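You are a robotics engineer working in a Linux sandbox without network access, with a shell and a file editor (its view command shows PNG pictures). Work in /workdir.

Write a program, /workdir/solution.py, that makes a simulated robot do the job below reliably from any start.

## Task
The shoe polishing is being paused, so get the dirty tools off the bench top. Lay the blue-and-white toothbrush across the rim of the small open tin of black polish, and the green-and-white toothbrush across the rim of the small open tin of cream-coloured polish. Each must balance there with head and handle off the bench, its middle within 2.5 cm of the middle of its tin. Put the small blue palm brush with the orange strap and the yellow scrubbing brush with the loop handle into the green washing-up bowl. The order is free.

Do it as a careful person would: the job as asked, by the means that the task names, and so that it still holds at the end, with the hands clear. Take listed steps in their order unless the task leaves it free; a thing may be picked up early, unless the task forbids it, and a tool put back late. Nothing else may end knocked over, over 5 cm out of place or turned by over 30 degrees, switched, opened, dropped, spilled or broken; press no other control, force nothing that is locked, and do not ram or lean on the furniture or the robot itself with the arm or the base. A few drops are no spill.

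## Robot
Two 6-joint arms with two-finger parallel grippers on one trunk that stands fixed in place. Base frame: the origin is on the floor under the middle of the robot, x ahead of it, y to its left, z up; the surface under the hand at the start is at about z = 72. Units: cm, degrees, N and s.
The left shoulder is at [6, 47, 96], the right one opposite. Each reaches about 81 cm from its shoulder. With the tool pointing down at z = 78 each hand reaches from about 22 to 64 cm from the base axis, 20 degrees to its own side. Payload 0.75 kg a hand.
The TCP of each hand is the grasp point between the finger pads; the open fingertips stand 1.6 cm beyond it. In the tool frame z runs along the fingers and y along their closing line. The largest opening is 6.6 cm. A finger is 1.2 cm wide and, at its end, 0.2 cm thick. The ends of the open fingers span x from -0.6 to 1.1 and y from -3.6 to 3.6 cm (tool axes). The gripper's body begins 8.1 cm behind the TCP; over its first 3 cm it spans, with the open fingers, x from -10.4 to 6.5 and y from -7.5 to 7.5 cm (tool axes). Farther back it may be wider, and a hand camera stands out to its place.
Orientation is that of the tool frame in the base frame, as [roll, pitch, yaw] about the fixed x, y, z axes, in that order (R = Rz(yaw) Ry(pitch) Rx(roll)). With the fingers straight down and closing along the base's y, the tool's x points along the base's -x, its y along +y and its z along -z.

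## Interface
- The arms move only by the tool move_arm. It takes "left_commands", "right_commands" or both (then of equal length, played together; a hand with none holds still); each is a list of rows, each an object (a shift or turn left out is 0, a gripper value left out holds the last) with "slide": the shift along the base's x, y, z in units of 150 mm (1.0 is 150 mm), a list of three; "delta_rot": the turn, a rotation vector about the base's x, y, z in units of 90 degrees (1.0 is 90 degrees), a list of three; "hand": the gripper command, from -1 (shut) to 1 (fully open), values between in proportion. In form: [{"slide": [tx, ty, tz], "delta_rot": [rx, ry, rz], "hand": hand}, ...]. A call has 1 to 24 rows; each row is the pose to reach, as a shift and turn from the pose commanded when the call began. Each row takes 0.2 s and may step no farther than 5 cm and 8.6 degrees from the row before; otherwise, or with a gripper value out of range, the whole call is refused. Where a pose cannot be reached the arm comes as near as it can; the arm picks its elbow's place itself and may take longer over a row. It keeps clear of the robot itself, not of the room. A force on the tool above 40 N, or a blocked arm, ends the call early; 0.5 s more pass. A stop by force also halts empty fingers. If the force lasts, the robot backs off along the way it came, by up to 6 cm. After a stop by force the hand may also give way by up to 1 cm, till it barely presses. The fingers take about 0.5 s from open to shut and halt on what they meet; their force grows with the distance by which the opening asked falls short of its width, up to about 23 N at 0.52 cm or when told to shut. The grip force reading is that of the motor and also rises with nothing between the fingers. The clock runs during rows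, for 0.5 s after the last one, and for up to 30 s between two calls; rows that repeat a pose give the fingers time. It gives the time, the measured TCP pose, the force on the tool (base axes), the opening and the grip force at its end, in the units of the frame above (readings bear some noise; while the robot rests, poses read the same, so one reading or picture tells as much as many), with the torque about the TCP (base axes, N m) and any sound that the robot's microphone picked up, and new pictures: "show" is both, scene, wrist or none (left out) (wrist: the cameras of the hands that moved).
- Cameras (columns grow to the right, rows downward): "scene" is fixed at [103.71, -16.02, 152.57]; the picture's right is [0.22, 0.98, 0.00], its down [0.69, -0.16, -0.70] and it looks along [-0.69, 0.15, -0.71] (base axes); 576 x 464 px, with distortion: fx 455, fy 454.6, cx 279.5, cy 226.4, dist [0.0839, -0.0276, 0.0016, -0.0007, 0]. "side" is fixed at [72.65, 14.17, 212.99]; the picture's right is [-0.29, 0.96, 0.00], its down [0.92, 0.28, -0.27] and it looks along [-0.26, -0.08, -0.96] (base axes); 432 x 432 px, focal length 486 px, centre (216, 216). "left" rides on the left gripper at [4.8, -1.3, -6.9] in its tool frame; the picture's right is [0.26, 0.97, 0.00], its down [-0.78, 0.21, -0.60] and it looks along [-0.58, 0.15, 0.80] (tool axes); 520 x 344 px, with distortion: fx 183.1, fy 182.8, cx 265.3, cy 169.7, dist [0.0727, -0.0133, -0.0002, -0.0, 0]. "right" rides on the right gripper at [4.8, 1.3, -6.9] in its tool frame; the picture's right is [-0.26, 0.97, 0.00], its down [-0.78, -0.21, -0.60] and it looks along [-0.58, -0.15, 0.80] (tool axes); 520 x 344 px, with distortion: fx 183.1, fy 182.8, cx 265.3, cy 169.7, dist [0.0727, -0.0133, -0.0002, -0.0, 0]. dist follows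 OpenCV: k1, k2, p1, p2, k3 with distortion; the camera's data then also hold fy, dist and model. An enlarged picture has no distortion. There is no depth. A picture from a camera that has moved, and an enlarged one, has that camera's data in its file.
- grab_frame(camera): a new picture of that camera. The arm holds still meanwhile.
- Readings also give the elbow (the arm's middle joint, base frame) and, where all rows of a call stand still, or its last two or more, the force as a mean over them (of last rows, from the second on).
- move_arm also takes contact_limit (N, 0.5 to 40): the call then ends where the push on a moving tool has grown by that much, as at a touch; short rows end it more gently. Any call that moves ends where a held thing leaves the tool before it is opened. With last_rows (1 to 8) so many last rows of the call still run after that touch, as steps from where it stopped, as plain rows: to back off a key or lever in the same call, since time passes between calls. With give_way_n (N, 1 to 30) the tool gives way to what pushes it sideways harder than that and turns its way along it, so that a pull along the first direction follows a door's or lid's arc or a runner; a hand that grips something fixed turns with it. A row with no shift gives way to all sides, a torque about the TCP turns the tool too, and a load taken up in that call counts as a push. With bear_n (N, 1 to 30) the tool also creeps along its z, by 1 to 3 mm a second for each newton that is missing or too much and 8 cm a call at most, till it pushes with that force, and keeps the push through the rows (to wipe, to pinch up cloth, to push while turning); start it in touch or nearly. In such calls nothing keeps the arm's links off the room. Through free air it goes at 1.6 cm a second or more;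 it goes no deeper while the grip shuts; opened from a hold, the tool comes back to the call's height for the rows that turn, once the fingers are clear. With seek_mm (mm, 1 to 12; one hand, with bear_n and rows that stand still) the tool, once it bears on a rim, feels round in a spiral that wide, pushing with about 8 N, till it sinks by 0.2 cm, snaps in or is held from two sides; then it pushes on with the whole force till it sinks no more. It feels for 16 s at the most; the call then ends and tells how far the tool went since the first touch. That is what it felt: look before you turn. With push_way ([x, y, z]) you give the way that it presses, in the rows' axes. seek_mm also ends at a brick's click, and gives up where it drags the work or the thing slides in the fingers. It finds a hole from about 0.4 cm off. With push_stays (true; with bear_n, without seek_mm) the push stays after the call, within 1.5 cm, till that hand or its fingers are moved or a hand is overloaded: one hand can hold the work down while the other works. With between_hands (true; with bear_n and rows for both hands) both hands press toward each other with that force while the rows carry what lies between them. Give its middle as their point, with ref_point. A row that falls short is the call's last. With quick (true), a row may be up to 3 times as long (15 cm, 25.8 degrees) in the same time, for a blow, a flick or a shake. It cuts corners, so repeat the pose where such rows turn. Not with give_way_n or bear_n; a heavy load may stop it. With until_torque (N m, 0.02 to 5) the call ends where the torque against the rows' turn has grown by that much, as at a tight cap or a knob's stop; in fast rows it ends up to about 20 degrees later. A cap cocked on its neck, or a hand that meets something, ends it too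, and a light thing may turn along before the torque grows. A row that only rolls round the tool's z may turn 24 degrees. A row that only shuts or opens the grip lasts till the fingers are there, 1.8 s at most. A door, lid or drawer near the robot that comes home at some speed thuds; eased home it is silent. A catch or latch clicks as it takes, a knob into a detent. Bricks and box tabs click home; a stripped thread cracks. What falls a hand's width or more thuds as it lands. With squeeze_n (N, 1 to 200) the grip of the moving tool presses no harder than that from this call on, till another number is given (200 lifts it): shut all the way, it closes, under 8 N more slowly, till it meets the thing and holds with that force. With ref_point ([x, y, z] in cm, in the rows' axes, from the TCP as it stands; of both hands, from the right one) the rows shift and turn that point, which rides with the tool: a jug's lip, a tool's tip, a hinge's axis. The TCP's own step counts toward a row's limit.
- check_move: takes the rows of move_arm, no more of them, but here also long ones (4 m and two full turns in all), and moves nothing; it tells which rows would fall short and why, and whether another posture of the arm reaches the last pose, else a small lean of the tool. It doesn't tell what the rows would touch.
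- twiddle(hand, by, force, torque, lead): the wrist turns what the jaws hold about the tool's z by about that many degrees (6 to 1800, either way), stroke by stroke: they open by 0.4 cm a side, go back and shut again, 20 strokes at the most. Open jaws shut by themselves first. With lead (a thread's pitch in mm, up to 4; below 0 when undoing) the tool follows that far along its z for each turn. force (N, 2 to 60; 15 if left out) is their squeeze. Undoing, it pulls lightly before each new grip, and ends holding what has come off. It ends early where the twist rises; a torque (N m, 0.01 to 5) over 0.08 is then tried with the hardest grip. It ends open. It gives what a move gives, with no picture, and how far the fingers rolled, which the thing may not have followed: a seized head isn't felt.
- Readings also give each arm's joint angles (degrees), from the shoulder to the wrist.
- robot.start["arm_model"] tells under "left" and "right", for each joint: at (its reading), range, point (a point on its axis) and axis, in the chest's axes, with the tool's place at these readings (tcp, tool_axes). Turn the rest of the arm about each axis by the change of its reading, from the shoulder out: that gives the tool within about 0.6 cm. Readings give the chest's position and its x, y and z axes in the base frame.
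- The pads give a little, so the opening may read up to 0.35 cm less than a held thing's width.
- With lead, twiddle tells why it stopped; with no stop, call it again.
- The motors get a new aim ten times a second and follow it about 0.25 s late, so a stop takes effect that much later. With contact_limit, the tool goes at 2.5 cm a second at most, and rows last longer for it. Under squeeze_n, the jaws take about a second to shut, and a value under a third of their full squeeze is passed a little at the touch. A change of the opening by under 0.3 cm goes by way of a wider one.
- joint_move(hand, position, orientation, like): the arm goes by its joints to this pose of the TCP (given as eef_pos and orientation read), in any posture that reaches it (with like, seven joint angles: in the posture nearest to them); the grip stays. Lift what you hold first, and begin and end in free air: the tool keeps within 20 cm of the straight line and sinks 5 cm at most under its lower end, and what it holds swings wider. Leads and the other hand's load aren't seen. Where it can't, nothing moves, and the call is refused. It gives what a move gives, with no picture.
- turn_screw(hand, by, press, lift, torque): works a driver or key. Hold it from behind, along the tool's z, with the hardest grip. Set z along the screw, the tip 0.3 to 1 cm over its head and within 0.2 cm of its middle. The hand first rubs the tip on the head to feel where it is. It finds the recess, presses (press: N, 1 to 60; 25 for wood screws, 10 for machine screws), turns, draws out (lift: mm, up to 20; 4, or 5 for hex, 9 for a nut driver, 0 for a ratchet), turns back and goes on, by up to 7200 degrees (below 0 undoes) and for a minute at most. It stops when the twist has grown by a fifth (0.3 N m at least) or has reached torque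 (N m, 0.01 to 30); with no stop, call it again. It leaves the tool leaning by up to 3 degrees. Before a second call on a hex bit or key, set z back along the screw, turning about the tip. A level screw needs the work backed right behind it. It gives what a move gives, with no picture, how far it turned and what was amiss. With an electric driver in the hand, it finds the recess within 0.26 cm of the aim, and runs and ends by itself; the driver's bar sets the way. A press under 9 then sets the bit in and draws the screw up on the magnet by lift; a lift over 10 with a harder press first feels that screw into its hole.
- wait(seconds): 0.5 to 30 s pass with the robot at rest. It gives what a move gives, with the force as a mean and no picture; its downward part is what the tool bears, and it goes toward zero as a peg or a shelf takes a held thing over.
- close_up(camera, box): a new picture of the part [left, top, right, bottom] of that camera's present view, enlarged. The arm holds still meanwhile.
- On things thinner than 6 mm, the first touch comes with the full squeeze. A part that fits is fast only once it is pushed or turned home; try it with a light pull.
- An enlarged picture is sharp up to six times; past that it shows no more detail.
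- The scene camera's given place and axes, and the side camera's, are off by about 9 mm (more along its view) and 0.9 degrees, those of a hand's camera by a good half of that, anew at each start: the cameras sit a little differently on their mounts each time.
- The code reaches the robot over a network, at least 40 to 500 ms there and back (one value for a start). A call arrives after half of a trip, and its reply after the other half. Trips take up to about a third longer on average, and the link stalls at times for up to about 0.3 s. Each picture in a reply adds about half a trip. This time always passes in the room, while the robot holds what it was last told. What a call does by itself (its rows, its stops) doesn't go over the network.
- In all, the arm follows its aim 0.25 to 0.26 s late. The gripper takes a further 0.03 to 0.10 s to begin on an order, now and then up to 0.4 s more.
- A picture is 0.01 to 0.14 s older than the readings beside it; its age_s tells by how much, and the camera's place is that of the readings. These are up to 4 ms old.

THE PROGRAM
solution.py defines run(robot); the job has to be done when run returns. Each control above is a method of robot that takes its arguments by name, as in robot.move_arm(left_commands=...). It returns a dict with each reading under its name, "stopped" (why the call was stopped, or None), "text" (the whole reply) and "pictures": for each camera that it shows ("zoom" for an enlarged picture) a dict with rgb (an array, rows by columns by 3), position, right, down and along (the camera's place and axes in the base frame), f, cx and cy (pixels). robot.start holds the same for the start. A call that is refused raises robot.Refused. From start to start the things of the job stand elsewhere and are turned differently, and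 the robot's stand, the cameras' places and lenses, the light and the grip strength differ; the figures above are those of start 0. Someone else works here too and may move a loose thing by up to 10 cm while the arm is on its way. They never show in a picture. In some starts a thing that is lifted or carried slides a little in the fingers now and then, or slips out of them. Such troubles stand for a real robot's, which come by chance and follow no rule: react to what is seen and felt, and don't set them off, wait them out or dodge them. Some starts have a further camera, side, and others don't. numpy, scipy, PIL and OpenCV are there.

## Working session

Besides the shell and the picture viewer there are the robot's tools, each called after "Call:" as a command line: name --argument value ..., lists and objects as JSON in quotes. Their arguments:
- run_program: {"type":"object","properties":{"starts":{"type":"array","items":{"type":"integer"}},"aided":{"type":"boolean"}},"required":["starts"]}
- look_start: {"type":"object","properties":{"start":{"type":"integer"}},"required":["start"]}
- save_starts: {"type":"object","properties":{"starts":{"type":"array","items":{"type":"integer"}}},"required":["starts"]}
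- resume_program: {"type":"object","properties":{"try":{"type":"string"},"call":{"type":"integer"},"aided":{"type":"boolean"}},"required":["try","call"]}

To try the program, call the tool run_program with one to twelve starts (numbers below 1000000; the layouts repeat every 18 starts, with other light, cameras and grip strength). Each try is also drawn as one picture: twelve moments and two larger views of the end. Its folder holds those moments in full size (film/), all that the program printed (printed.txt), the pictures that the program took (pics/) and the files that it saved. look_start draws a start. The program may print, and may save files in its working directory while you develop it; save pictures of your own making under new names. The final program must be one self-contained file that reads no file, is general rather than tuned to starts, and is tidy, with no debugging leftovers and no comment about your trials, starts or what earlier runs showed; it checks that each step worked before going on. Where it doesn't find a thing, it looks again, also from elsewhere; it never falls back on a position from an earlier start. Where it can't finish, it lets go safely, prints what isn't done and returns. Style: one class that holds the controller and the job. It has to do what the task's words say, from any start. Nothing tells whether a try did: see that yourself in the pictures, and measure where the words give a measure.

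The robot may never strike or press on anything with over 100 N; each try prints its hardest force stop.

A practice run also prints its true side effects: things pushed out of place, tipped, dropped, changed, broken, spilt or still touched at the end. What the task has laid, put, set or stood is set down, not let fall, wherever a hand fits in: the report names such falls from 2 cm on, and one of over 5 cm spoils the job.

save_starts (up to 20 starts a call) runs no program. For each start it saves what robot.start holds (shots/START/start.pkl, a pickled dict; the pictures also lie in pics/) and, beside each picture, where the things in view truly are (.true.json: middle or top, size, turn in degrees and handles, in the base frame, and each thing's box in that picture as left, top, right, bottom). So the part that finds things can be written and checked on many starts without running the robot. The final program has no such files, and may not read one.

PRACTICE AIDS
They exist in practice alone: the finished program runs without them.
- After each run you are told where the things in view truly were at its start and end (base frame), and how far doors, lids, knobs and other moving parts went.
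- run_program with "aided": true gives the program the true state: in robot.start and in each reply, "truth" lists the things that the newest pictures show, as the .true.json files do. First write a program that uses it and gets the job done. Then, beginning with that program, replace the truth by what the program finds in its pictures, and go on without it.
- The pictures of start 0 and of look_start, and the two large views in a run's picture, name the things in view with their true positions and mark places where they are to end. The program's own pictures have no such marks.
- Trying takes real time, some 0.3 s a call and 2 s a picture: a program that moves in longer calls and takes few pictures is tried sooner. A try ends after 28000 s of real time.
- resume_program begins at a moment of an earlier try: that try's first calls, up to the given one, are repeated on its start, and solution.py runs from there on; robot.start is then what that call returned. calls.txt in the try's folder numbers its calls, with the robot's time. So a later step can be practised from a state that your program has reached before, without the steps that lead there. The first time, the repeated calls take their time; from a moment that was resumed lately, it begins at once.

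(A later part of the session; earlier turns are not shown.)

```bash
cd /workdir; wc -l src/*; cat src/a_head.py src/b_geom.py src/c_models.py
```

```text
   18 src/a_head.py
   65 src/b_geom.py
  112 src/c_models.py
  262 src/d_vision.py
  115 src/e_plan.py
  815 src/f_job.py
 1387 total
"""Clears a shoe-polishing bench: two brushes into the bowl, two toothbrushes onto their tins.

Things are found by matching the outlines of simple 3D shapes to colour contrast. A Kalman
filter keeps their places together with the errors of the cameras and of the arms' readings.
Grasp and set-down poses are chosen together, for reach and for clearance. Units: cm, degrees.
"""
from types import SimpleNamespace

import cv2
import numpy as np
from scipy.spatial.transform import Rotation

BENCH = 72.0            # height of the bench top
EDGE = 21.0             # its near edge
STAND = 18.3, 83.8      # the robot keeps its hands ahead of this x or above this z
UP = np.array([0.0, 0.0, 1.0])
SIDE = {"left": 1, "right": -1}


# ------------------------------------------------------------------ geometry

def unit(v):
    return v / np.maximum(np.linalg.norm(v, axis=-1, keepdims=True), 1e-9)


def wrap(angle, period=360.0):
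    return (angle + period / 2) % period - period / 2


def rotation(vector):
    """Matrix (or matrices) of a rotation vector in degrees."""
    return Rotation.from_rotvec(vector, degrees=True).as_matrix()


def rotvec(matrix):
    return Rotation.from_matrix(matrix).as_rotvec(degrees=True)


def about(axis, angle):
    """Rotation about the x (0), y (1) or z (2) axis by an angle or by each of several."""
    return rotation(np.multiply.outer(angle, np.eye(3)[axis]))


def heading(vector):
    return np.degrees(np.arctan2(vector[..., 1], vector[..., 0]))


def apply(axes, points):
    """Each of several rotations applied to one point or to each of several."""
    return axes @ points if points.ndim == 1 else points @ np.swapaxes(axes, -1, -2)


def grid(*axes):
    return np.stack(np.meshgrid(*axes, indexing="ij"), -1).reshape(-1, len(axes))


def span(half, step):
    n = int(half / step + 1e-6)
    return np.arange(-n, n + 1) * step


def ramp(x, low, high):
    return np.clip((x - low) / (high - low), 0, 1)


def rounded_box(half_x, half_y, radius, z):
    """Outline of a level rectangle with round corners."""
    a = np.radians(np.arange(7.5, 360, 15))
    c, s = np.cos(a), np.sin(a)
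    return np.c_[np.sign(c) * (half_x - radius) + radius * c,
                 np.sign(s) * (half_y - radius) + radius * s, np.full(len(a), z)]


def rod(*sections):
    """Convex body along x from its elliptic sections (x, half width, z, half height)."""
    a = np.radians(np.arange(0, 360, 30))
    return np.vstack([np.c_[np.full(len(a), x), w * np.cos(a), z + h * np.sin(a)]
                      for x, w, z, h in sections])


def mirrored(*points):
    return np.array([(x, s * y, z) for x, y, z in points for s in (1, -1)], float)


# ------------------------------------------------------------------ the things
# A shape's origin is the middle of its foot, and x runs along it.
#   parts   convex bodies, each with the colour features in which it stands out
#   spot    a point that is sure to have its main colour
#   level   the height at which its outline mostly runs
#   period  the turn after which it looks the same (0: it is round)
#   step    the step of the search
#   depth   how far from the outline colours are compared
#   slabs   its bulk, as upright prisms (half length, half width, corner radius, height)
#   grip    where the pads meet it, how far the fingertips go past that, the opening, its width
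#           and how far along it the grip may be shifted
#   marks   points, with the colour that a true match has there
#   rim     points on a bright line
#   least   the lowest edge quality and colour share of a match that is believed in a new place
#   doubt   how far off a good match may be
#   pitch   how steeply it leans on something, with one end on the bench

def shape(parts, spot, colour, level, period, step, depth, slabs, grip=None, marks=None, rim=None,
          least=(.67, .55), doubt=.12, pitch=0):
    if marks is None:
        marks = [(core(parts[0][0]), colour)] if colour else []
    return SimpleNamespace(parts=parts, spot=np.array(spot, float), colour=colour, level=level,
                           period=period, step=step, depth=depth, slabs=slabs, grip=grip, marks=marks,
                           rim=rim, least=least, doubt=doubt, pitch=pitch,
                           top=max(slab[3] for slab in slabs))


def core(body):
    return np.vstack([body.mean(0) + k * (body - body.mean(0)) for k in (.3, .55, .8)])


def grip(point, past, opening, width, slack):
    return SimpleNamespace(point=np.array(point, float), past=past, opening=opening, width=width, slack=slack)


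def toothbrush(colour, pitch=0):
    lift = 9.5 * np.sin(np.radians(abs(pitch)))
    handle, butt, neck, head, ends, spot, held = (np.array(points) @ about(1, pitch).T + lift * UP for points in (
        rod((-6.9, .66, .45, .45), (-4.5, .73, .45, .45), (-2, .65, .45, .42), (0, .5, .42, .35)),
        rod((-9.5, .2, .45, .15), (-9, .58, .45, .4), (-6.9, .66, .45, .45)),
        rod((0, .5, .42, .35), (5.8, .35, .35, .25)),
        rod((5.4, .35, .35, .25), (6.3, .62, .6, .55), (9.4, .55, .6, .55)),
        grid([-8.6, -8, 2, 4, 6, 7, 8], [0], [.5]), (-3.5, 0, .5), (-1.6, 0, .45)))
    parts = [(handle, (colour,))] + [(part, ("light",)) for part in (butt, neck, head)]
    return shape(parts, spot, colour, level=.5 + lift, period=360, step=.4, depth=.55,
                 slabs=[(9.5, .7, .6, 1.3 + 2 * lift)], grip=grip(held, 1.0 if pitch else .45, 3.8, 1.25, 2.5),
                 marks=[(core(handle), colour), (ends, "pale")], least=(.58, .6), pitch=pitch)


def tin(colour, kinds, levels, rim=None):
    body = np.vstack([rounded_box(3.65, 3.65, 3.65, z) for z in levels])
    return shape([(body, kinds)], spot=(0, 0, 1.9), colour=colour, level=np.mean(levels), period=0, step=.5, depth=.9,
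                 slabs=[(3.7, 3.7, 3.7, 2)], rim=rim)


def palm_brush():
    back = np.vstack([rounded_box(3.8, 2.2, 1.5, 1.15), rounded_box(4.1, 2.45, 1.7, 1.8),
                      rounded_box(3.7, 2.1, 1.5, 2.45), rounded_box(2.6, 1.3, 1.2, 2.8)])
    ends = grid([-3, -2, 2, 3], span(1.4, .7), [2.4])
    strap = np.array([(0, y, 2.85 - .12 * y * y) for y in span(1.6, .53)])
    return shape([(back, ("very blue", "orange"))], spot=(2, 0, 2), colour="blue", level=2, period=180, step=.6,
                 depth=.9, slabs=[(4.1, 2.5, 1.5, 2.9)], grip=grip((0, 0, 1.8), 1.35, 6.6, 4.85, 1.5),
                 marks=[(ends, "blue"), (strap, "warm")], least=(.72, .75))


def scrubbing_brush(upright=True):
    plate = mirrored(*[(x, y, z) for z in (2.6, 3.5) for x, y in
                       ((-8.1, 1.9), (-7.5, 2.5), (4.3, 3.15), (5.7, 2.7), (8.1, .4))])
    loop = np.vstack([rod((-7.6, .6, 5, 1.5), (-6.8, 1.3, 5.5, 2), (5.2, 1.3, 5.4, 2), (6.4, .6, 4.6, 1.1)),
                      rod((-5.4, 1.35, 7.5, .9), (3.6, 1.35, 7.5, .9))])
    if upright:
        return shape([(plate, ("yellow",)), (loop, ("yellow",))], spot=(-1, 0, 7.5), colour="yellow", level=5,
                     period=360, step=.8, depth=.9, slabs=[(8.15, 3.15, 2.2, 3.6), (7.2, 1.35, 1.2, 8.4)],
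                     grip=grip((-.5, 0, 7.5), 2.0, 6.6, 2.6, 3), least=(.67, .79), doubt=.2)
    block = np.vstack([rounded_box(7.8, 2.9, 2.4, 3.5), rounded_box(7.3, 2.7, 2.4, .2)])
    block, loop, bar = ((points - 4.2 * UP) @ about(0, 106).T + 2.6 * UP
                        for points in (block, loop + [.6, 0, 0], grid(span(4.5, 1), [0], [7.4])))
    return shape([(block, ("yellow", "light")), (loop, ("yellow", "light"))], spot=bar.mean(0), colour="yellow",
                 level=3, period=360, step=.8, depth=.9, slabs=[(8.15, 4.4, 2, 6.2)],
                 grip=grip((0, 1.85, 5), 1.4, 6.6, 3.4, 3), marks=[(bar, "yellow")], least=(.67, .88), doubt=.3)


def spray_bottle():
    body = np.vstack([rounded_box(4.2, 2.5, 2.3, .5), rounded_box(4.5, 2.6, 2.4, 8.5), rounded_box(1.4, 1.4, 1.4, 14.5)])
    cap = np.vstack([rounded_box(1.6, 1.6, 1.6, z) for z in (15, 16.6)])
    return shape([(body, ("green",)), (cap, ("orange",))], spot=(0, 0, 11), colour="bottle", level=8, period=180,
                 step=.8, depth=1.0, slabs=[(6.5, 6.5, 6.5, 22.5)],
                 marks=[(core(body), "bottle"), (grid([0], [0], [15.4, 16.2]), "orange")], least=(.55, .55), doubt=1.2)


BOWL_RIM = np.vstack([rounded_box(16.9, 12.9, 8, 14), rounded_box(16.5, 12.5, 7.6, 14.7)])
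BOWL_FOOT = rounded_box(13, 9, 6, 0)
BOWL_MOUTH = rounded_box(15.2, 11.15, 6.2, 14.7)
BOWL_FLOOR = .5

SHAPES = {
    "bowl": shape([(BOWL_RIM, ("very green",))], spot=(0, 0, 14.5), colour=None, level=14.5, period=180, step=1.2,
                  depth=1.5, slabs=[(17, 13, 8, 15)], least=(.55, .55), doubt=.35),
    "spray bottle": spray_bottle(),
    "scrubbing brush": scrubbing_brush(),
    "palm brush": palm_brush(),
    "blue toothbrush": toothbrush("blue"),
    "green toothbrush": toothbrush("green"),
    "black tin": tin("black", ("neutral", "dark"), (.1, 1.95), rim=about(2, np.arange(0, 360, 6)) @ [3.6, 0, 2]),
    "cream tin": tin("cream", ("cream",), (1.95,)),
}
FALLEN = {"scrubbing brush": [scrubbing_brush(upright=False)],
          "blue toothbrush": [toothbrush("blue", pitch) for pitch in (-11, 11)],
          "green toothbrush": [toothbrush("green", pitch) for pitch in (-11, 11)]}
GOALS = {"palm brush": "bowl", "scrubbing brush": "bowl",
         "blue toothbrush": "black tin", "green toothbrush": "cream tin"}
```

```bash
cd /workdir; cat src/d_vision.py
```

```text
# ------------------------------------------------------------------ pictures

def make_view(picture):
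    """A picture freed of lens distortion, with its camera as given."""
    rgb = np.ascontiguousarray(picture["rgb"], np.uint8)
    lens = np.array([[picture["f"], 0, picture["cx"]],
                     [0, picture.get("fy", picture["f"]), picture["cy"]], [0, 0, 1]], float)
    known = np.ones(rgb.shape[:2], np.uint8)
    if picture.get("dist") is not None:
        dist = np.array(picture["dist"], float)
        rgb = cv2.undistort(rgb, lens, dist)
        known = (cv2.undistort(known * 255, lens, dist) > 250).astype(np.uint8)
    u, _, v = np.linalg.svd(np.array([picture[k] for k in ("right", "down", "along")], float))
    return SimpleNamespace(rgb=rgb, lens=lens, known=known, axes=u @ v,
                           eye=np.array(picture["position"], float))


def project(view, points):
    """Pixels of points; those behind the camera land far outside the picture."""
    m = (view.lens @ view.axes).astype(np.float32)
    c = (np.asarray(points, np.float32) - view.eye.astype(np.float32)) @ m.T
    return np.where(c[..., 2:] > .05, c[..., :2] / np.maximum(c[..., 2:], .05), np.float32(-1e4))


def sample(image, pixels):
    """Image values at pixels of any array shape, zero outside the picture."""
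    flat = pixels.reshape(-1, 2).astype(np.float32)
    padded = np.pad(flat, ((0, -len(flat) % 1024), (0, 0))).reshape(-1, 1024, 2)
    values = cv2.remap(image, padded, None, cv2.INTER_LINEAR)
    return values.reshape((-1,) + image.shape[2:])[:len(flat)].reshape(pixels.shape[:-1] + image.shape[2:])


def paint(mask, view, points, value, grow=0):
    """Fills the picture of a convex body into a mask."""
    depth = (points - view.eye) @ view.axes[2]
    points = points + np.maximum(.3 - depth, 0)[:, None] * view.axes[2]
    if depth.max() > .3:
        hull = cv2.convexHull(np.clip(project(view, points), -2e4, 2e4).round().astype(np.int32))
        cv2.fillConvexPoly(mask, hull, value)
        if grow:
            cv2.polylines(mask, [hull], True, value, 2 * grow + 1)


def bench_colour(view):
    """Mean RGB of the bare, lit bench top: the reference for this camera's colour cast."""
    points = grid(np.arange(24, 62, .7), np.arange(-55, 55, .7), [BENCH])
    rgb = sample(view.rgb, project(view, points)).astype(float)
    tint = np.log((rgb[:, ::2] + 6) / (rgb[:, 1:2] + 6))
    plain = (rgb.min(1) > 45) & (rgb.max(1) < 220) & (np.abs(tint).max(1) < .3)
    near = plain
    for radius in (.15, .08, .05):
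        near = plain & (np.linalg.norm(tint - np.median(tint[near], 0), axis=1) < radius)
    return np.median(rgb[near], 0)


def features(view, blur):
    """Colour features, scaled so that a step of 1 is a clear edge, and colour classes (0 to 1)."""
    rgb = cv2.GaussianBlur(view.rgb.astype(np.float32), (0, 0), blur) * (100 / view.white).astype(np.float32)
    r, g, b = np.moveaxis(np.log(rgb + 6), -1, 0)
    root = np.sqrt(rgb)
    light = (r + g + b) / 3 - np.float32(np.log(106))
    green, blue, yellow = np.minimum(g - r, g - b + .05), b - (r + g) / 2, np.minimum(r, g + .1) - b
    edges = {"light": light / .25,
             "dark": -light / .3,
             "neutral": (r - g) / .06,
             "green": green / .12,
             "very green": (rgb[..., 1] - rgb.mean(-1)) / 10,
             "blue": blue / .2,
             "very blue": (root[..., 2] - root[..., :2].mean(-1)) / .55,
             "orange": (r - g) / .3,
             "yellow": 1.2 * root[..., :2].min(-1) - .7 * root[..., 2],
             "cream": (light + 2 * np.clip(r - b, 0, .35)) / .35}
    lit_cream = ramp(light + 2 * np.clip(r - b, 0, .3), .1, .4) * ramp(r - g, -.02, .04)
    shaded_cream = ramp(r - b, .22, .32) * ramp(r - g, .04, .08) * ramp(r - g, .26, .2) * ramp(light, -1.3, -1)
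    classes = {"green": ramp(green, .04, .16),
               "bottle": ramp(g - b, .2, .45) * ramp(g - r, .05, .25),
               "blue": ramp(blue, .1, .3),
               "orange": ramp(r - g, .15, .35),
               "pale": ramp(np.maximum(green, blue), .3, .18),
               "warm": ramp(r - b, .15, .4),
               "yellow": ramp(yellow, .15, .35) * ramp(r - g - .3 * (g - b), .17, .11),
               "cream": np.maximum(lit_cream, shaded_cream) * ramp(r - b, .65, .55),
               "black": (ramp(r - g, .02, .045) * ramp(r - g, .25, .18) * ramp(np.abs(b - g), .12, .06)
                         * (.72 + .28 * ramp(light, -.1, -.4))),
               "bench": np.maximum(ramp(np.hypot(r - g, b - g), .11, .06) * ramp(light, .55, .4),
                                   ramp(light, -.5, -.8))}
    return edges, classes


def outline(model, origin, axes, eye):
    """Points on the visible outline of a placed shape, with their outward normals, by feature."""
    ahead = unit(origin + model.level * UP - eye)
    across = unit(np.cross(ahead, [.3, 1, .1]))
    frame = np.array([across, np.cross(ahead, across), ahead])

    def flat(points):
        c = (points - eye) @ frame.T
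        return (100 * c[:, :2] / np.maximum(c[:, 2:], .5)).astype(np.float32)

    bodies = [points @ axes.T + origin for points, _ in model.parts]
    rings = [body[cv2.convexHull(flat(body), returnPoints=False)[:, 0]] for body in bodies]
    found = {}
    for ring, (_, kinds) in zip(rings, model.parts):
        closed = np.vstack([ring, ring[:1]])
        sides = np.diff(closed, axis=0)
        normals = np.cross(sides, unit(ring - eye))
        way = np.r_[0, np.cumsum(np.linalg.norm(normals, axis=1) + 1e-6)]
        count = int(way[-1] / model.step) + 1
        at = (np.arange(count) + .5) * way[-1] / count
        i = np.searchsorted(way, at) - 1
        points = closed[i] + sides[i] * ((at - way[i]) / np.diff(way)[i])[:, None]
        keep = np.ones(count, bool)
        for other, (_, other_kinds) in zip(rings, model.parts):
            if other is not ring and other_kinds == kinds:
                polygon = flat(other)
                keep &= [cv2.pointPolygonTest(polygon, (float(u), float(v)), False) < 0 for u, v in flat(points)]
        found.setdefault(kinds, []).append(np.c_[points, unit(normals[i])][keep])
    return {kinds: np.vstack(rows) for kinds, rows in found.items()}


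def match(view, maps, known, model, origin, axes, shifts, depths, thin=1):
    """Merit, edge quality and visible share of a shape's outline at each shift of its place."""
    total, seen, count = 0, 0, 0
    for kinds, rows in outline(model, origin, axes, view.eye).items():
        points, normals = rows[::thin, :3], rows[::thin, 3:]
        for depth in depths:
            inner = project(view, (points - min(depth, .7 * model.depth) * normals) + shifts[:, None])
            outer = project(view, (points + depth * normals) + shifts[:, None])
            visible = (sample(known, inner) > .99) & (sample(known, outer) > .99)
            step = np.max([sample(maps[k], inner) - sample(maps[k], outer) for k in kinds], axis=0)
            total = total + (step / np.sqrt(1 + step * step) * visible).sum(1)
            seen = seen + visible.sum(1)
            count += len(points)
    return (total - .3 * seen) / count, total / np.maximum(seen, 1), seen / count


def locate(view, known, model, middle, radius, z, yaws=None, expected=None):
    """Matches, best first, of a shape that stands at height z within a radius of a place.

    `expected` is the turn with which it is expected at that very place, if it is."""
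    middle, near = np.array([middle[0], middle[1], z]), expected is not None
    pixel = np.linalg.norm(middle + model.level * UP - view.eye) / view.lens[0, 0]
    maps, classes = features(view, max(.7, .1 / pixel))
    known = known.astype(np.float32)
    spots = grid(*[span(radius + np.hypot(*model.spot[:2]), model.step)] * 2, [0]) + middle
    if not near:
        spots = spots[(spots[:, 0] > EDGE) & (np.hypot(spots[:, 0] - 6, np.abs(spots[:, 1]) - 47) < 70)]
    if model.colour:
        at = project(view, spots + model.spot[2] * UP)
        hidden = sample(known, at) < .99 if radius < 5 else False
        spots = spots[(sample(classes[model.colour], at) * sample(known, at) > .5) | hidden]
    rough = []
    for yaw in np.arange(0, model.period or 1, 7.5) if yaws is None else yaws:
        axes = about(2, yaw)
        origins = spots - axes @ model.spot * [1, 1, 0]
        origins = origins[np.linalg.norm(origins - middle, axis=1) <= radius]
        cells = np.floor((origins[:, :2] - middle[:2]) / 30 + .5) @ [1, 100]
        for cell in np.unique(cells):
            group = origins[cells == cell]
            centre = group.mean(0)
            merit = match(view, maps, known, model, centre, axes, group - centre,
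                          [max(model.depth, 2 * pixel)], thin=2)[0]
            rough.append((merit.max(), group[merit.argmax()], yaw))
    starts = [(middle, expected)] if near else []
    for _, origin, yaw in sorted(rough, key=lambda r: -r[0]):
        if len(starts) < 4 and all(np.linalg.norm(origin - o) > 1.2 or abs(wrap(yaw - y, model.period or 360)) > 25
                                   for o, y in starts):
            starts.append((origin, yaw))
    fits = [refine(view, maps, known, model, origin, yaw, pixel) for origin, yaw in starts]
    good = []
    for fit in fits:
        if model.rim is not None and pixel < .12:
            snap_to_rim(view, maps["light"], known, model.rim, fit, pixel)
        fit.shape, fit.view = model, view
        fit.colour = colour_share(view, classes, known, model, fit, unseen=near)
        stayed = near and np.linalg.norm(fit.origin - middle) < 1.5
        fit.score = (fit.quality - .45) * fit.colour * fit.visible ** (.5 if near else 1) + .05 * stayed
        quality, colour = model.least
        if (fit.score > .09 and fit.quality > (.55 if stayed else quality) and fit.colour > colour - .1 * near
                and fit.visible > (.15 if near and fit.quality > .9 else .25)):
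            good.append(fit)
    return sorted(good, key=lambda fit: -fit.score)


def refine(view, maps, known, model, origin, yaw, pixel):
    """Climbs to the nearest best match. A large shape may also seem a little nearer or farther."""
    depths = [max(.15, 1.2 * pixel), max(.6 * model.depth, 2 * pixel)]
    z, loose = origin[2], model.step > 1
    for scale in (1, 1, .5, .5, .25, .12):
        ray = origin + model.level * UP - view.eye
        shifts = grid(*[span(2, 1) * scale * model.step * .6] * 2, [0])
        if loose:
            shifts = np.vstack([shifts + k * scale * ray for k in (0, -.02, .02)])
        best = None
        for turn in (0, -4 * scale, 4 * scale) if model.period else (0,):
            merit, quality, visible = match(view, maps, known, model, origin, about(2, yaw + turn), shifts, depths)
            i = merit.argmax()
            if best is None or merit[i] > best.merit:
                best = SimpleNamespace(origin=origin + shifts[i], yaw=yaw + turn, merit=merit[i],
                                       quality=quality[i], visible=visible[i])
        origin, yaw = best.origin, best.yaw
    ray = origin + model.level * UP - view.eye
    best.origin = origin + ray * (z - origin[2]) / ray[2]
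    return best


def snap_to_rim(view, light, known, rim, fit, pixel):
    """Moves a match onto the thin bright line of a metal rim, if that shows."""
    size = 2 * int(.35 / pixel) + 1
    lines = cv2.morphologyEx(light, cv2.MORPH_TOPHAT, cv2.getStructuringElement(cv2.MORPH_ELLIPSE, (size, size)))
    lines = cv2.dilate(np.minimum(lines, 1), np.ones((3, 3))) * known
    shifts = grid(span(2, .1), span(2, .1), [0])
    share = sample(lines, project(view, rim + fit.origin + shifts[:, None])).mean(1)
    if share.max() > .6 * max(fit.visible, .3):
        fit.origin = fit.origin + shifts[share.argmax()]


def colour_share(view, classes, known, model, fit, unseen):
    """The least share to which the marked places of a matched shape have their colours."""
    shares = [1.0]
    for points, colour in model.marks:
        at = project(view, points @ about(2, fit.yaw).T + fit.origin)
        visible = sample(known, at) > .99
        shares.append(sample(classes[colour], at)[visible].mean() if visible.any() else unseen)
    return min(shares)


# ------------------------------------------------------------------ the hand

def finger_edges(width):
    """Points and directions along the finger edges that a hand's camera sees (tool frame)."""
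    points, directions = [], []
    for s in (-1, 1):
        corners = np.array([(1.52, 1.07, -1.5), (.85, -.13, 1.6), (.85, 0, 1.6), (-.22, 0, 1.6), (-1.07, 0, -3)])
        corners = (corners + [0, width / 2, 0]) * [1, s, 1]
        for i, at in ((0, np.linspace(0, .93, 20)), (2, np.linspace(.2, .8, 6)), (3, np.linspace(.05, 1, 20))):
            side = corners[i + 1] - corners[i]
            points.append(corners[i] + at[:, None] * side)
            directions.append(np.tile(s * unit(side), (len(at), 1)))
    return np.vstack(points), np.vstack(directions)


def finger_bodies(width):
    """Convex bodies (tool frame) that cover the fingers."""
    tip = [(.85, 0, 1.6), (-.25, 0, 1.6), (.85, .1, 1.6), (-1.9, 0, -7.5), (1.75, 0, -3), (1.85, 1.7, -3), (-1, 1.7, -3)]
    root = [(x, y, z) for x, z in ((1.8, -2.7), (2.8, -4.4), (3, -5.6), (2.6, -7.5), (-1.9, -7.5)) for y in (0, 2.6)]
    return [(np.array(body) + [0, width / 2, 0]) * [1, s, 1] for body in (tip, root) for s in (-1, 1)]


def mount_error(view, tcp, axes, width):
    """Where a hand's camera truly sits, as a shift in the tool frame, from its fingers' edges."""
    edges, directions = finger_edges(width)
    best = np.zeros(3)
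    for half, step, gap in ((1.8, .2, 4), (.3, .05, 2)):
        shifts = grid(*[span(half, step)] * 3) + best
        points = (edges - shifts[:, None]) @ axes.T + tcp
        at = project(view, points)
        normal = gap * unit(project(view, points + .02 * directions @ axes.T) - at)[..., ::-1] * [-1, 1]
        grey = cv2.GaussianBlur(np.log(view.rgb.mean(2, dtype=np.float32) + 12), (0, 0), gap / 2.5)
        best = shifts[np.clip(sample(grey, at + normal) - sample(grey, at - normal), -.5, .8).mean(1).argmax()]
    return best
```

```bash
cd /workdir; cat src/e_plan.py; sed -n 1,330p src/f_job.py
```

```text
# ------------------------------------------------------------------ reach and clearance

DOWN = np.diag([-1.0, 1.0, -1.0])
TIP = np.array([.3, 0, 1.6])
BLOCKED = 1000.0
CLUTTER_HEIGHT = 11.0


def hand_spheres(hand, width):
    """The hand's bulk in the tool frame, as spheres of the fingers and of the rest."""
    y, s = width / 2, -SIDE[hand]
    fingers = [((xa, k * (y + ya), za), (xb, k * (y + yb), zb), r) for k in (1, -1) for xa, ya, za, xb, yb, zb, r in
               ((.3, 0, 1.1, .3, .2, 0, .5), (.2, .4, -1.3, .2, .7, -3, 1.1), (.5, 1.1, -5, .5, 1.1, -7, 2))]
    body = [((1.7, -6.2, -9.7), (1.7, 6.2, -9.7), 1.6), ((-1.7, -6.2, -9.7), (-1.7, 6.2, -9.7), 1.6),
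            ((-8.9, -.6, -11.5), (-8.9, .6, -11.5), 2.6), ((-3.5, 0, -12), (-6.5, 0, -12), 1.7),
            ((5.3, 1.4 * s, -7.6), (3.5, 1.4 * s, -8.6), 1.4), ((0, 0, -13), (0, 0, -20), 3.2)]
    return beads(fingers), beads(body)


def beads(capsules):
    """Rows (x, y, z, radius) of spheres that fill capsules (end, end, radius)."""
    return np.array([(*point, r) for a, b, r in capsules for point in
                     np.linspace(a, b, 2 + int(np.linalg.norm(np.subtract(a, b)) / 2.6))])


def hull_points(model):
    """Points on the edges of a shape's bulk, in its own frame."""
    points = []
    for half_x, half_y, radius, height in model.slabs:
        ring = rounded_box(half_x, half_y, radius, 0)[1::3]
        sides = grid(span(half_x - radius, 2.5), [-half_y, half_y], [0])
        points += [np.vstack([ring, sides]) + z * UP for z in ([height] if points else [0, height])]
    return np.vstack(points)


def box_distance(points, half_x, half_y, radius):
    """Signed level distance from a rectangle with round corners."""
    qx, qy = np.abs(points[..., 0]) - (half_x - radius), np.abs(points[..., 1]) - (half_y - radius)
    return np.hypot(np.maximum(qx, 0), np.maximum(qy, 0)) + np.minimum(np.maximum(qx, qy), 0) - radius


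def prism_distance(aside, above):
    return np.hypot(np.maximum(aside, 0), np.maximum(above, 0)) + np.minimum(np.maximum(aside, above), 0)


def distance_to(thing, points):
    """Distance of points from a thing; the bowl is hollow."""
    local = (points - thing.origin.astype(np.float32)) @ about(2, thing.yaw).astype(np.float32)
    z = local[..., 2]
    if thing.name == "bowl":
        out = box_distance(local, 15.2, 11.15, 6.2)
        wall = prism_distance(np.abs(out + 2.2 - .155 * np.minimum(z, 15)) - .25, z - 15)
        lip = prism_distance(np.abs(out - .9) - .95, np.abs(z - 14.4) - .6)
        return np.minimum(wall, lip)
    return np.min([prism_distance(box_distance(local, *slab[:3]), z - slab[3]) for slab in thing.shape.slabs], axis=0)


def posture(arm, tcp, axes):
    """For tool poses: the wrist, the elbow, the last joint's angle and the margin to the arm's limits."""
    tool = axes[..., 2]
    wrist = tcp - arm.tool * tool
    span_ = wrist - arm.shoulder
    out = unit(span_ * [1, 1, 0])
    radius, length = np.hypot(span_[..., 0], span_[..., 1]), np.linalg.norm(span_, axis=-1)
    opening = np.arccos(np.clip((arm.upper ** 2 + length ** 2 - arm.fore ** 2) / (2 * arm.upper * length), -1, 1))
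    rise = np.arctan2(span_[..., 2], radius) + opening
    elbow = arm.shoulder + arm.upper * (np.cos(rise)[..., None] * out + np.sin(rise)[..., None] * UP)
    fore = unit(wrist - elbow)
    hinge = unit(np.cross(fore, tool))
    bend = np.degrees(np.arccos(np.clip((fore * tool).sum(-1), -1, 1)))
    twist = np.degrees(np.arccos(np.clip((hinge * np.cross(UP, out)).sum(-1), -1, 1)))
    roll = np.degrees(np.arctan2(-(np.cross(hinge, axes[..., 1]) * tool).sum(-1), (hinge * axes[..., 1]).sum(-1)))
    margin = np.min([arm.upper + arm.fore - .7 - length, (np.degrees(rise) - 10) / 3, radius - 14, (bend - 10) / 3,
                     (120 - bend) / 3, (100 - twist) / 6, (168 - np.abs(roll)) / 5], axis=0)
    return SimpleNamespace(wrist=wrist, elbow=elbow, roll=roll, margin=margin)


def crowding(gap, wanted):
    """Cost of a gap that is smaller than wanted."""
    return np.maximum(wanted - gap, 0) ** 2 * (1 + 2 / (np.maximum(gap, 0) + .3)) + BLOCKED * (gap < .1)


def grasps(model, awkward=False):
    """Ways to hold a shape: the tool's place and axes in its frame, with a cost for leaning.

    Awkward ones lean farther, lie off the middle, or are askew and turn it as the fingers shut."""
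    held, k = model.grip, int(awkward)
    flip, lean, roll, skew, shift = grid([0, 180], span(48 + 8 * k, 8), span(10 + 10 * k, 10),
                                         span(20 * k, 10), span(k, 1)).T
    axes = about(2, flip + skew) @ about(0, roll) @ about(1, lean) @ DOWN
    tcp = held.point + np.outer(shift, [held.slack, 0, 0]) + apply(axes, held.past * UP - TIP)
    corners = TIP + grid([-.55, .55], [-held.opening / 2, held.opening / 2], [0])
    lowest = (tcp[:, None] + apply(axes, corners))[..., 2].min(1)
    tcp[:, 2] += np.maximum(min(held.point[2] - held.past, .2) - lowest, 0)
    cost = (lean / 24) ** 2 + (roll / 7) ** 2 + (skew / 7) ** 2 + 4 * shift ** 2
    return [SimpleNamespace(tcp=p, axes=r, skew=s, cost=c) for p, r, s, c in zip(tcp, axes, skew, cost)]


def tool_pose(origin, yaw, grasp):
    """The tool's pose (or poses) when it holds a thing that stands at a place."""
    turn = about(2, yaw)
    return origin + turn @ grasp.tcp, turn @ grasp.axes


def placed(thing, points):
    return points @ (about(2, thing.yaw) @ thing.lie).T + thing.origin


def arm_of(start, hand):
    """The shoulder's place and the lengths of an arm's links."""
    model = start["arm_model"][hand]
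    shoulder, elbow, wrist = np.array(model["point"], float)[1::2]
    upper, fore, tool = np.linalg.norm([elbow - shoulder, wrist - elbow, model["tcp"] - wrist], axis=1)
    return SimpleNamespace(shoulder=shoulder + start["chest position"], upper=upper, fore=fore, tool=tool)

# ------------------------------------------------------------------ the controller and the job

CAMERA_ERROR = np.array([.9, .9, .9, .8, .8, .8])       # spread of a fixed camera's turn and shift
ARM_ERROR = np.array([3, 3, 3, .4, .4, .25])            # and of an arm's reading,
ARM_MEMORY = np.array([600, 600, 600, 200, 200, 200])   # which changes over so long a way
OPEN = 6.6
LOW, HIGH = 4.0, 9.0    # the last look is LOW above the grasp, the one before it HIGH farther back
BALANCE = -.6           # the point along a toothbrush that goes over the middle of its tin
CELLS = np.arange(10, 90), np.arange(-70, 70)


class Job:
    """Drives the arms through the job. A step that fails raises RuntimeError and is tried again."""

    def __init__(self, robot):
        self.robot, self.state = robot, robot.start
        self.arms = {hand: arm_of(robot.start, hand) for hand in SIDE}
        self.fixed = sorted(camera for camera in robot.start["pictures"] if camera not in SIDE)
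        self.things = {name: SimpleNamespace(name=name, shape=model, origin=None, yaw=0.0, lie=np.eye(3),
                                             fell=False, done=False, trouble="it has moved")
                       for name, model in SHAPES.items()}
        self.bowl = self.things["bowl"]
        self.hand = self.load = self.grasp = None
        self.white, self.mounts, self.bare, self.clutter = {}, {}, None, None
        self.failed = {hand: [] for hand in SIDE}
        sources = self.fixed + list(SIDE)
        self.slots = {name: 6 * i + np.arange(6) for i, name in enumerate(sources)}
        self.slots.update({name: 6 * len(sources) + 3 * i + np.arange(3) for i, name in enumerate(SHAPES)})
        spread = np.concatenate([ARM_ERROR if name in SIDE else CAMERA_ERROR for name in sources]
                                + [np.ones(3 * len(SHAPES))])
        self.estimate, self.covariance = np.zeros(len(spread)), np.diag(spread ** 2)

    # -------------------------------------------------------------- what is where

    def reading(self, hand):
        return (np.array(self.state[hand + "_eef_pos"], float),
                Rotation.from_euler("xyz", self.state[hand + "_orientation"], degrees=True).as_matrix())

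    def width(self, hand):
        return self.state[hand + "_gripper_width"]

    def frame(self, hand, tcp, axes):
        """The axes that swing with an arm, in which its error is steadiest."""
        arm = self.arms[hand]
        return about(2, heading(tcp - arm.tool * axes[..., 2] - arm.shoulder))

    def error(self, source, frame):
        """The turn and the shift from a source's given pose to its true one."""
        error = self.estimate[self.slots[source]]
        return rotation(frame @ error[:3]), frame @ error[3:]

    def pose(self, hand):
        tcp, axes = self.reading(hand)
        turn, shift = self.error(hand, self.frame(hand, tcp, axes))
        return tcp + shift, turn @ axes

    def as_read(self, hand, tcp, axes):
        turn, shift = self.error(hand, self.frame(hand, tcp, axes))
        return tcp - shift, np.swapaxes(turn, -1, -2) @ axes

    def drift(self, hand, way):
        """An arm's error is less well known after it has moved."""
        slot, keep = self.slots[hand], np.exp(-way / ARM_MEMORY)
        self.estimate[slot] *= keep
        self.covariance[slot] *= keep[:, None]
        self.covariance[:, slot] *= keep
        self.covariance[slot, slot] += (1 - keep ** 2) * ARM_ERROR ** 2

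    def reset(self, thing, origin, yaw):
        """Forgets where a thing was."""
        slot = self.slots[thing.name]
        thing.origin, thing.yaw = np.array(origin, float), yaw
        self.estimate[slot] = origin[0], origin[1], yaw
        self.covariance[slot] = self.covariance[:, slot] = 0
        self.covariance[slot, slot] = 30 ** 2

    def fuse(self, rows, residual, noise):
        gain = self.covariance @ rows.T @ np.linalg.inv(rows @ self.covariance @ rows.T + noise)
        self.estimate += gain @ residual
        self.covariance -= gain @ rows @ self.covariance
        self.covariance = (self.covariance + self.covariance.T) / 2
        for thing in self.standing():
            thing.origin[0], thing.origin[1], thing.yaw = self.estimate[self.slots[thing.name]]

    def register(self, thing, fit, may_have_moved):
        """Takes in a sighting, which also tells of the error of the camera that made it."""
        model, view, source = fit.shape, fit.view, self.slots[fit.view.source]
        if model is not thing.shape:
            thing.shape, thing.origin = model, None
        spot = fit.origin + model.level * UP
        ray = spot - view.eye
        flatten = np.c_[np.eye(2), -ray[:2] / ray[2]]
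        along, across, _ = about(2, fit.yaw).T
        rows = np.zeros((3, len(self.estimate)))
        rows[:, self.slots[thing.name]] = np.eye(3)
        rows[:2, source[:3]] = flatten @ np.radians(np.cross(np.eye(3), spot - view.pivot)) @ view.frame
        rows[:2, source[3:]] = -flatten @ view.frame
        rows[2, source[:3]] = across[:2] @ flatten @ np.cross(np.eye(3), along) @ view.frame
        doubt = np.hypot(model.doubt, view.doubt * np.linalg.norm(ray)) * (1 + 8 * max(.8 - fit.quality, 0))
        doubt *= (1 if may_have_moved else 2) / np.sqrt(fit.visible)
        noise = np.zeros((3, 3))
        noise[:2, :2] = doubt ** 2 * flatten @ flatten.T
        noise[2, 2] = (1 + np.degrees(doubt / model.slabs[0][0])) ** 2 if model.period else 1e6
        residual = np.zeros(3)
        if thing.origin is not None:
            residual[:] = *(fit.origin - thing.origin)[:2], wrap(fit.yaw - thing.yaw, model.period or 1)
        if thing.origin is None or residual @ np.linalg.solve(rows @ self.covariance @ rows.T + noise, residual) > 16:
            if not may_have_moved:
                return False
            self.reset(thing, fit.origin, fit.yaw)
            residual[:] = 0
        thing.origin[2] = fit.origin[2]
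        self.fuse(rows, residual, noise)
        return True

    def standing(self, but=None):
        """The things whose places are known and that aren't in a hand."""
        return [thing for thing in self.things.values()
                if thing.origin is not None and thing is not self.load and thing is not but]

    def in_bowl(self, point):
        bowl = self.bowl
        return bowl.origin is not None and box_distance((point - bowl.origin) @ about(2, bowl.yaw), 14, 10, 5) < 0

    def support(self, thing, model, point):
        """The height at which a thing of some shape would rest at a place."""
        if thing.name not in GOALS or model.pitch:
            return BENCH
        goal = self.things[GOALS[thing.name]]
        if goal is not self.bowl and goal.origin is not None and np.hypot(*(point - goal.origin)[:2]) < 4.5:
            return BENCH + goal.shape.top
        return BENCH + BOWL_FLOOR * self.in_bowl(point)

    # -------------------------------------------------------------- looking

    def view_of(self, camera, picture):
        view = make_view(picture)
        view.source, view.white = camera, self.white[camera]
        view.pivot, view.frame, view.doubt = view.eye, np.eye(3), .003
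        if camera in SIDE:
            tcp, axes = self.reading(camera)
            view.eye = view.eye + axes @ self.mounts[camera]
            view.pivot, view.frame, view.doubt = tcp, self.frame(camera, tcp, axes), .008
        return view

    def grab(self, camera):
        return self.view_of(camera, self.robot.grab_frame(camera=camera)["pictures"][camera])

    def aligned(self, view):
        """A view with its camera where it is now thought to have been."""
        turn, shift = self.error(view.source, view.frame)
        return SimpleNamespace(**{**vars(view), "eye": view.pivot + shift + turn @ (view.eye - view.pivot),
                                  "axes": view.axes @ turn.T, "pivot": view.pivot + shift})

    def unhidden(self, view, thing):
        """Where in a view nothing known may stand in front of a thing."""
        known = view.known.copy()
        top = thing.shape.top + (BENCH if thing.origin is None else thing.origin[2])
        inside = thing.origin is not None and self.in_bowl(thing.origin)
        if self.bowl.origin is not None and thing is not self.bowl and not (inside and self.in_bowl(view.eye)):
            paint(known, view, placed(self.bowl, np.vstack([BOWL_RIM, BOWL_FOOT])), 0, 1)
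            if inside or GOALS.get(thing.name) == "bowl":
                paint(known, view, placed(self.bowl, BOWL_MOUTH), 1)
        for other in self.things.values():
            if other.origin is not None and other is not thing and other is not self.bowl \
                    and other.origin[2] + other.shape.top > top + .8:
                for body, _ in other.shape.parts:
                    paint(known, view, placed(other, body), 0, 3)
        for hand in SIDE:
            tcp, axes = self.pose(hand)
            if hand == view.source:
                for body in finger_bodies(self.width(hand)):
                    paint(known, view, body @ axes.T + tcp, 0, 2)
                continue
            spheres = np.vstack(hand_spheres(hand, self.width(hand)))
            spheres[:, :3] = spheres[:, :3] @ axes.T + tcp
            forearm = beads([(spheres[-1, :3], self.state[hand + "_elbow"], 3.5)])
            for *centre, radius in np.vstack([spheres, forearm]):
                paint(known, view, centre + (radius + .5) * unit(grid(*[[-1, 0, 1]] * 3)), 0)
        return known & view.known

    def search(self, thing, model, view, radius=None):
        """The best match of a thing in a view: within a radius of where it was, or anywhere in reach."""
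        seen = self.aligned(view)
        known = self.unhidden(seen, thing)
        if radius:
            z = self.support(thing, model, thing.origin)
            fits = locate(seen, known, model, thing.origin, radius, z, expected=thing.yaw)
        else:
            z = BENCH
            fits = locate(seen, known, model, (44, 0), 26 if thing is self.bowl else 64, z)
        for fit in fits:
            rest = self.support(thing, model, fit.origin)
            if rest != z:
                fit = (locate(seen, known, model, fit.origin, 4, rest, expected=fit.yaw) or [fit])[0]
            if self.plausible(thing, fit):
                return fit
        return None

    def plausible(self, thing, fit):
        """Whether a match isn't behind the bowl, in another thing's place, or leaning on nothing."""
        if fit.shape.pitch:
            along, across, _ = (self.things[GOALS[thing.name]].origin - fit.origin) @ about(2, fit.yaw)
            return abs(across) < 4 and 2.3 - abs(across) < -np.sign(fit.shape.pitch) * along < 13
        eye = fit.view.eye
        ray = fit.origin + fit.shape.level * UP - eye
        at_rim = eye + ray * max((BENCH + self.bowl.shape.top - eye[2]) / ray[2], 0)
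        if thing is not self.bowl and self.in_bowl(at_rim) and not self.in_bowl(fit.origin):
            return False
        points = hull_points(fit.shape) @ about(2, fit.yaw).T + fit.origin
        return not any(other.shape.top == fit.shape.top and distance_to(other, points).min() < -.3
                       for other in self.standing(but=thing))

    def see(self, thing, views, radius=None):
        """Takes in the best sighting of a thing that some views give, if there is one."""
        models = [SHAPES[thing.name]] + FALLEN.get(thing.name, []) * thing.fell
        fits = [fit for fit in (self.search(thing, model, view, radius) for view in views for model in models) if fit]
        if fits:
            self.register(thing, max(fits, key=lambda fit: fit.score), may_have_moved=True)
        return bool(fits)

    def glance(self, view, but=None):
        """Takes in the things that a view shows well and about where they are expected."""
        for thing in self.standing(but):
            seen = self.aligned(view)
            ray = thing.origin + thing.shape.level * UP - seen.eye
            known = self.unhidden(seen, thing)
            shown = sample(known, project(seen, placed(thing, hull_points(thing.shape)))).mean()
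            if unit(ray)[2] < -.45 and shown > .4:
                yaws = thing.yaw + np.array([-6, 0, 6] if thing.shape.period else [0])
                for fit in locate(seen, known, thing.shape, thing.origin, 4.9, thing.origin[2], yaws,
                                  expected=thing.yaw)[:1]:
                    if fit.visible > .5 and fit.quality > .65:
                        self.register(thing, fit, may_have_moved=False)
        bottle = self.things["spray bottle"]
        if bottle.origin is None:
            self.see(bottle, [view])

    def look(self, camera, thing):
        """Takes a new picture and finds a thing in it near where it was."""
        view = self.grab(camera)
        found = self.see(thing, [view], 14)
        self.glance(view, but=thing)
        return found

    def grasp_on(self, thing):
        tcp, axes = self.pose(self.hand)
        own = about(2, thing.yaw) @ thing.lie
        return SimpleNamespace(tcp=(tcp - thing.origin) @ own, axes=own.T @ axes, cost=0.0,
                               roll=posture(self.arms[self.hand], *self.reading(self.hand)).roll)

    def fixed_views(self):
        """Views by the fixed cameras: whole, and enlarged on each half of the bench."""
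        views = []
        for camera in self.fixed:
            view = self.grab(camera)
            views.append(view)
            height, width = view.known.shape
            for y in (-30, 30):
                corner = project(self.aligned(view), [42, y, BENCH]) - [width / 4, height / 4]
                left, top = np.clip(corner, 0, [width / 2, height / 2]).astype(int).tolist()
                box = [left, top, left + width // 2, top + height // 2]
                views.append(self.view_of(camera, self.robot.close_up(camera=camera, box=box)["pictures"]["zoom"]))
        return views

    def view_from(self, hand, place):
        """A view by an empty hand from high over a place."""
        self.use(hand)
        shoulder = self.arms[hand].shoulder
        out = np.r_[place[:2], shoulder[2]] - shoulder
        tcp = shoulder + unit(out) * np.clip(np.linalg.norm(out) - 2, 24, 48)
        tcp[2] = BENCH + 30
        self.travel(hand, tcp, about(2, heading(out)) @ about(1, np.clip(56 - np.linalg.norm(out), 0, 14)) @ DOWN)
        self.set_fingers(hand, OPEN)
        return self.grab(hand)

    def viewpoints(self, thing):
        """Groups of views and the radius to search in them: near a thing's last place first, then all over."""
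        if thing.origin is not None and self.hand and not self.load:
            yield [self.view_from(self.hand, thing.origin)], 18
            self.park(self.hand)
        yield self.fixed_views(), None
        for hand, side in SIDE.items() if not self.load else ():
            for x, y in ((30, 42), (32, 22), (54, 32), (42, 4)):
                yield [self.view_from(hand, (x, y * side))], None

    def find(self, thing):
        for views, radius in self.viewpoints(thing):
            if self.see(thing, views, radius):
                self.glance(views[0], but=thing)
                return True
        return False

    def survey(self):
        """Calibrates the cameras, and finds the things and the bare bench in the first pictures."""
        for camera, picture in self.state["pictures"].items():
            view = make_view(picture)
            self.white[camera] = bench_colour(view)
            if camera in SIDE:
                self.mounts[camera] = mount_error(view, *self.reading(camera), self.width(camera))
        views = [self.view_of(camera, self.state["pictures"][camera]) for camera in self.fixed + list(SIDE)]
        for view in views[:len(self.fixed)]:
            self.glance(view)
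            for thing in self.things.values():
                if thing.origin is None:
                    self.see(thing, [view])
            if self.bare is None:
                self.bare = view, self.bare_pixels(view)
        for view in views[len(self.fixed):]:
            self.glance(view)

    def bare_pixels(self, view):
        """Where a view shows the bench or a known thing."""
        seen = self.aligned(view)
        bare = (features(seen, 1.5)[1]["bench"] > .3).astype(np.uint8) | (1 - view.known)
        for thing in self.standing():
            paint(bare, seen, placed(thing, hull_points(thing.shape)), 1, 4)
        return bare

    def map_clutter(self):
        """For each cell of the bench, the distance to whatever else lies there."""
        view, bare = self.bare
        cells = grid(*CELLS, [BENCH])
        taken = (sample(1 - bare, project(self.aligned(view), cells)) > 0) & (cells[:, 0] > EDGE + 8)
        taken = cv2.morphologyEx(taken.reshape(len(CELLS[0]), -1).astype(np.uint8), cv2.MORPH_OPEN, np.ones((3, 3)))
        taken = cv2.morphologyEx(taken, cv2.MORPH_CLOSE, cv2.getStructuringElement(cv2.MORPH_ELLIPSE, (11, 11)))
        self.clutter = cv2.distanceTransform(1 - taken, cv2.DIST_L2, 5) - .5

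    # -------------------------------------------------------------- choosing poses
```

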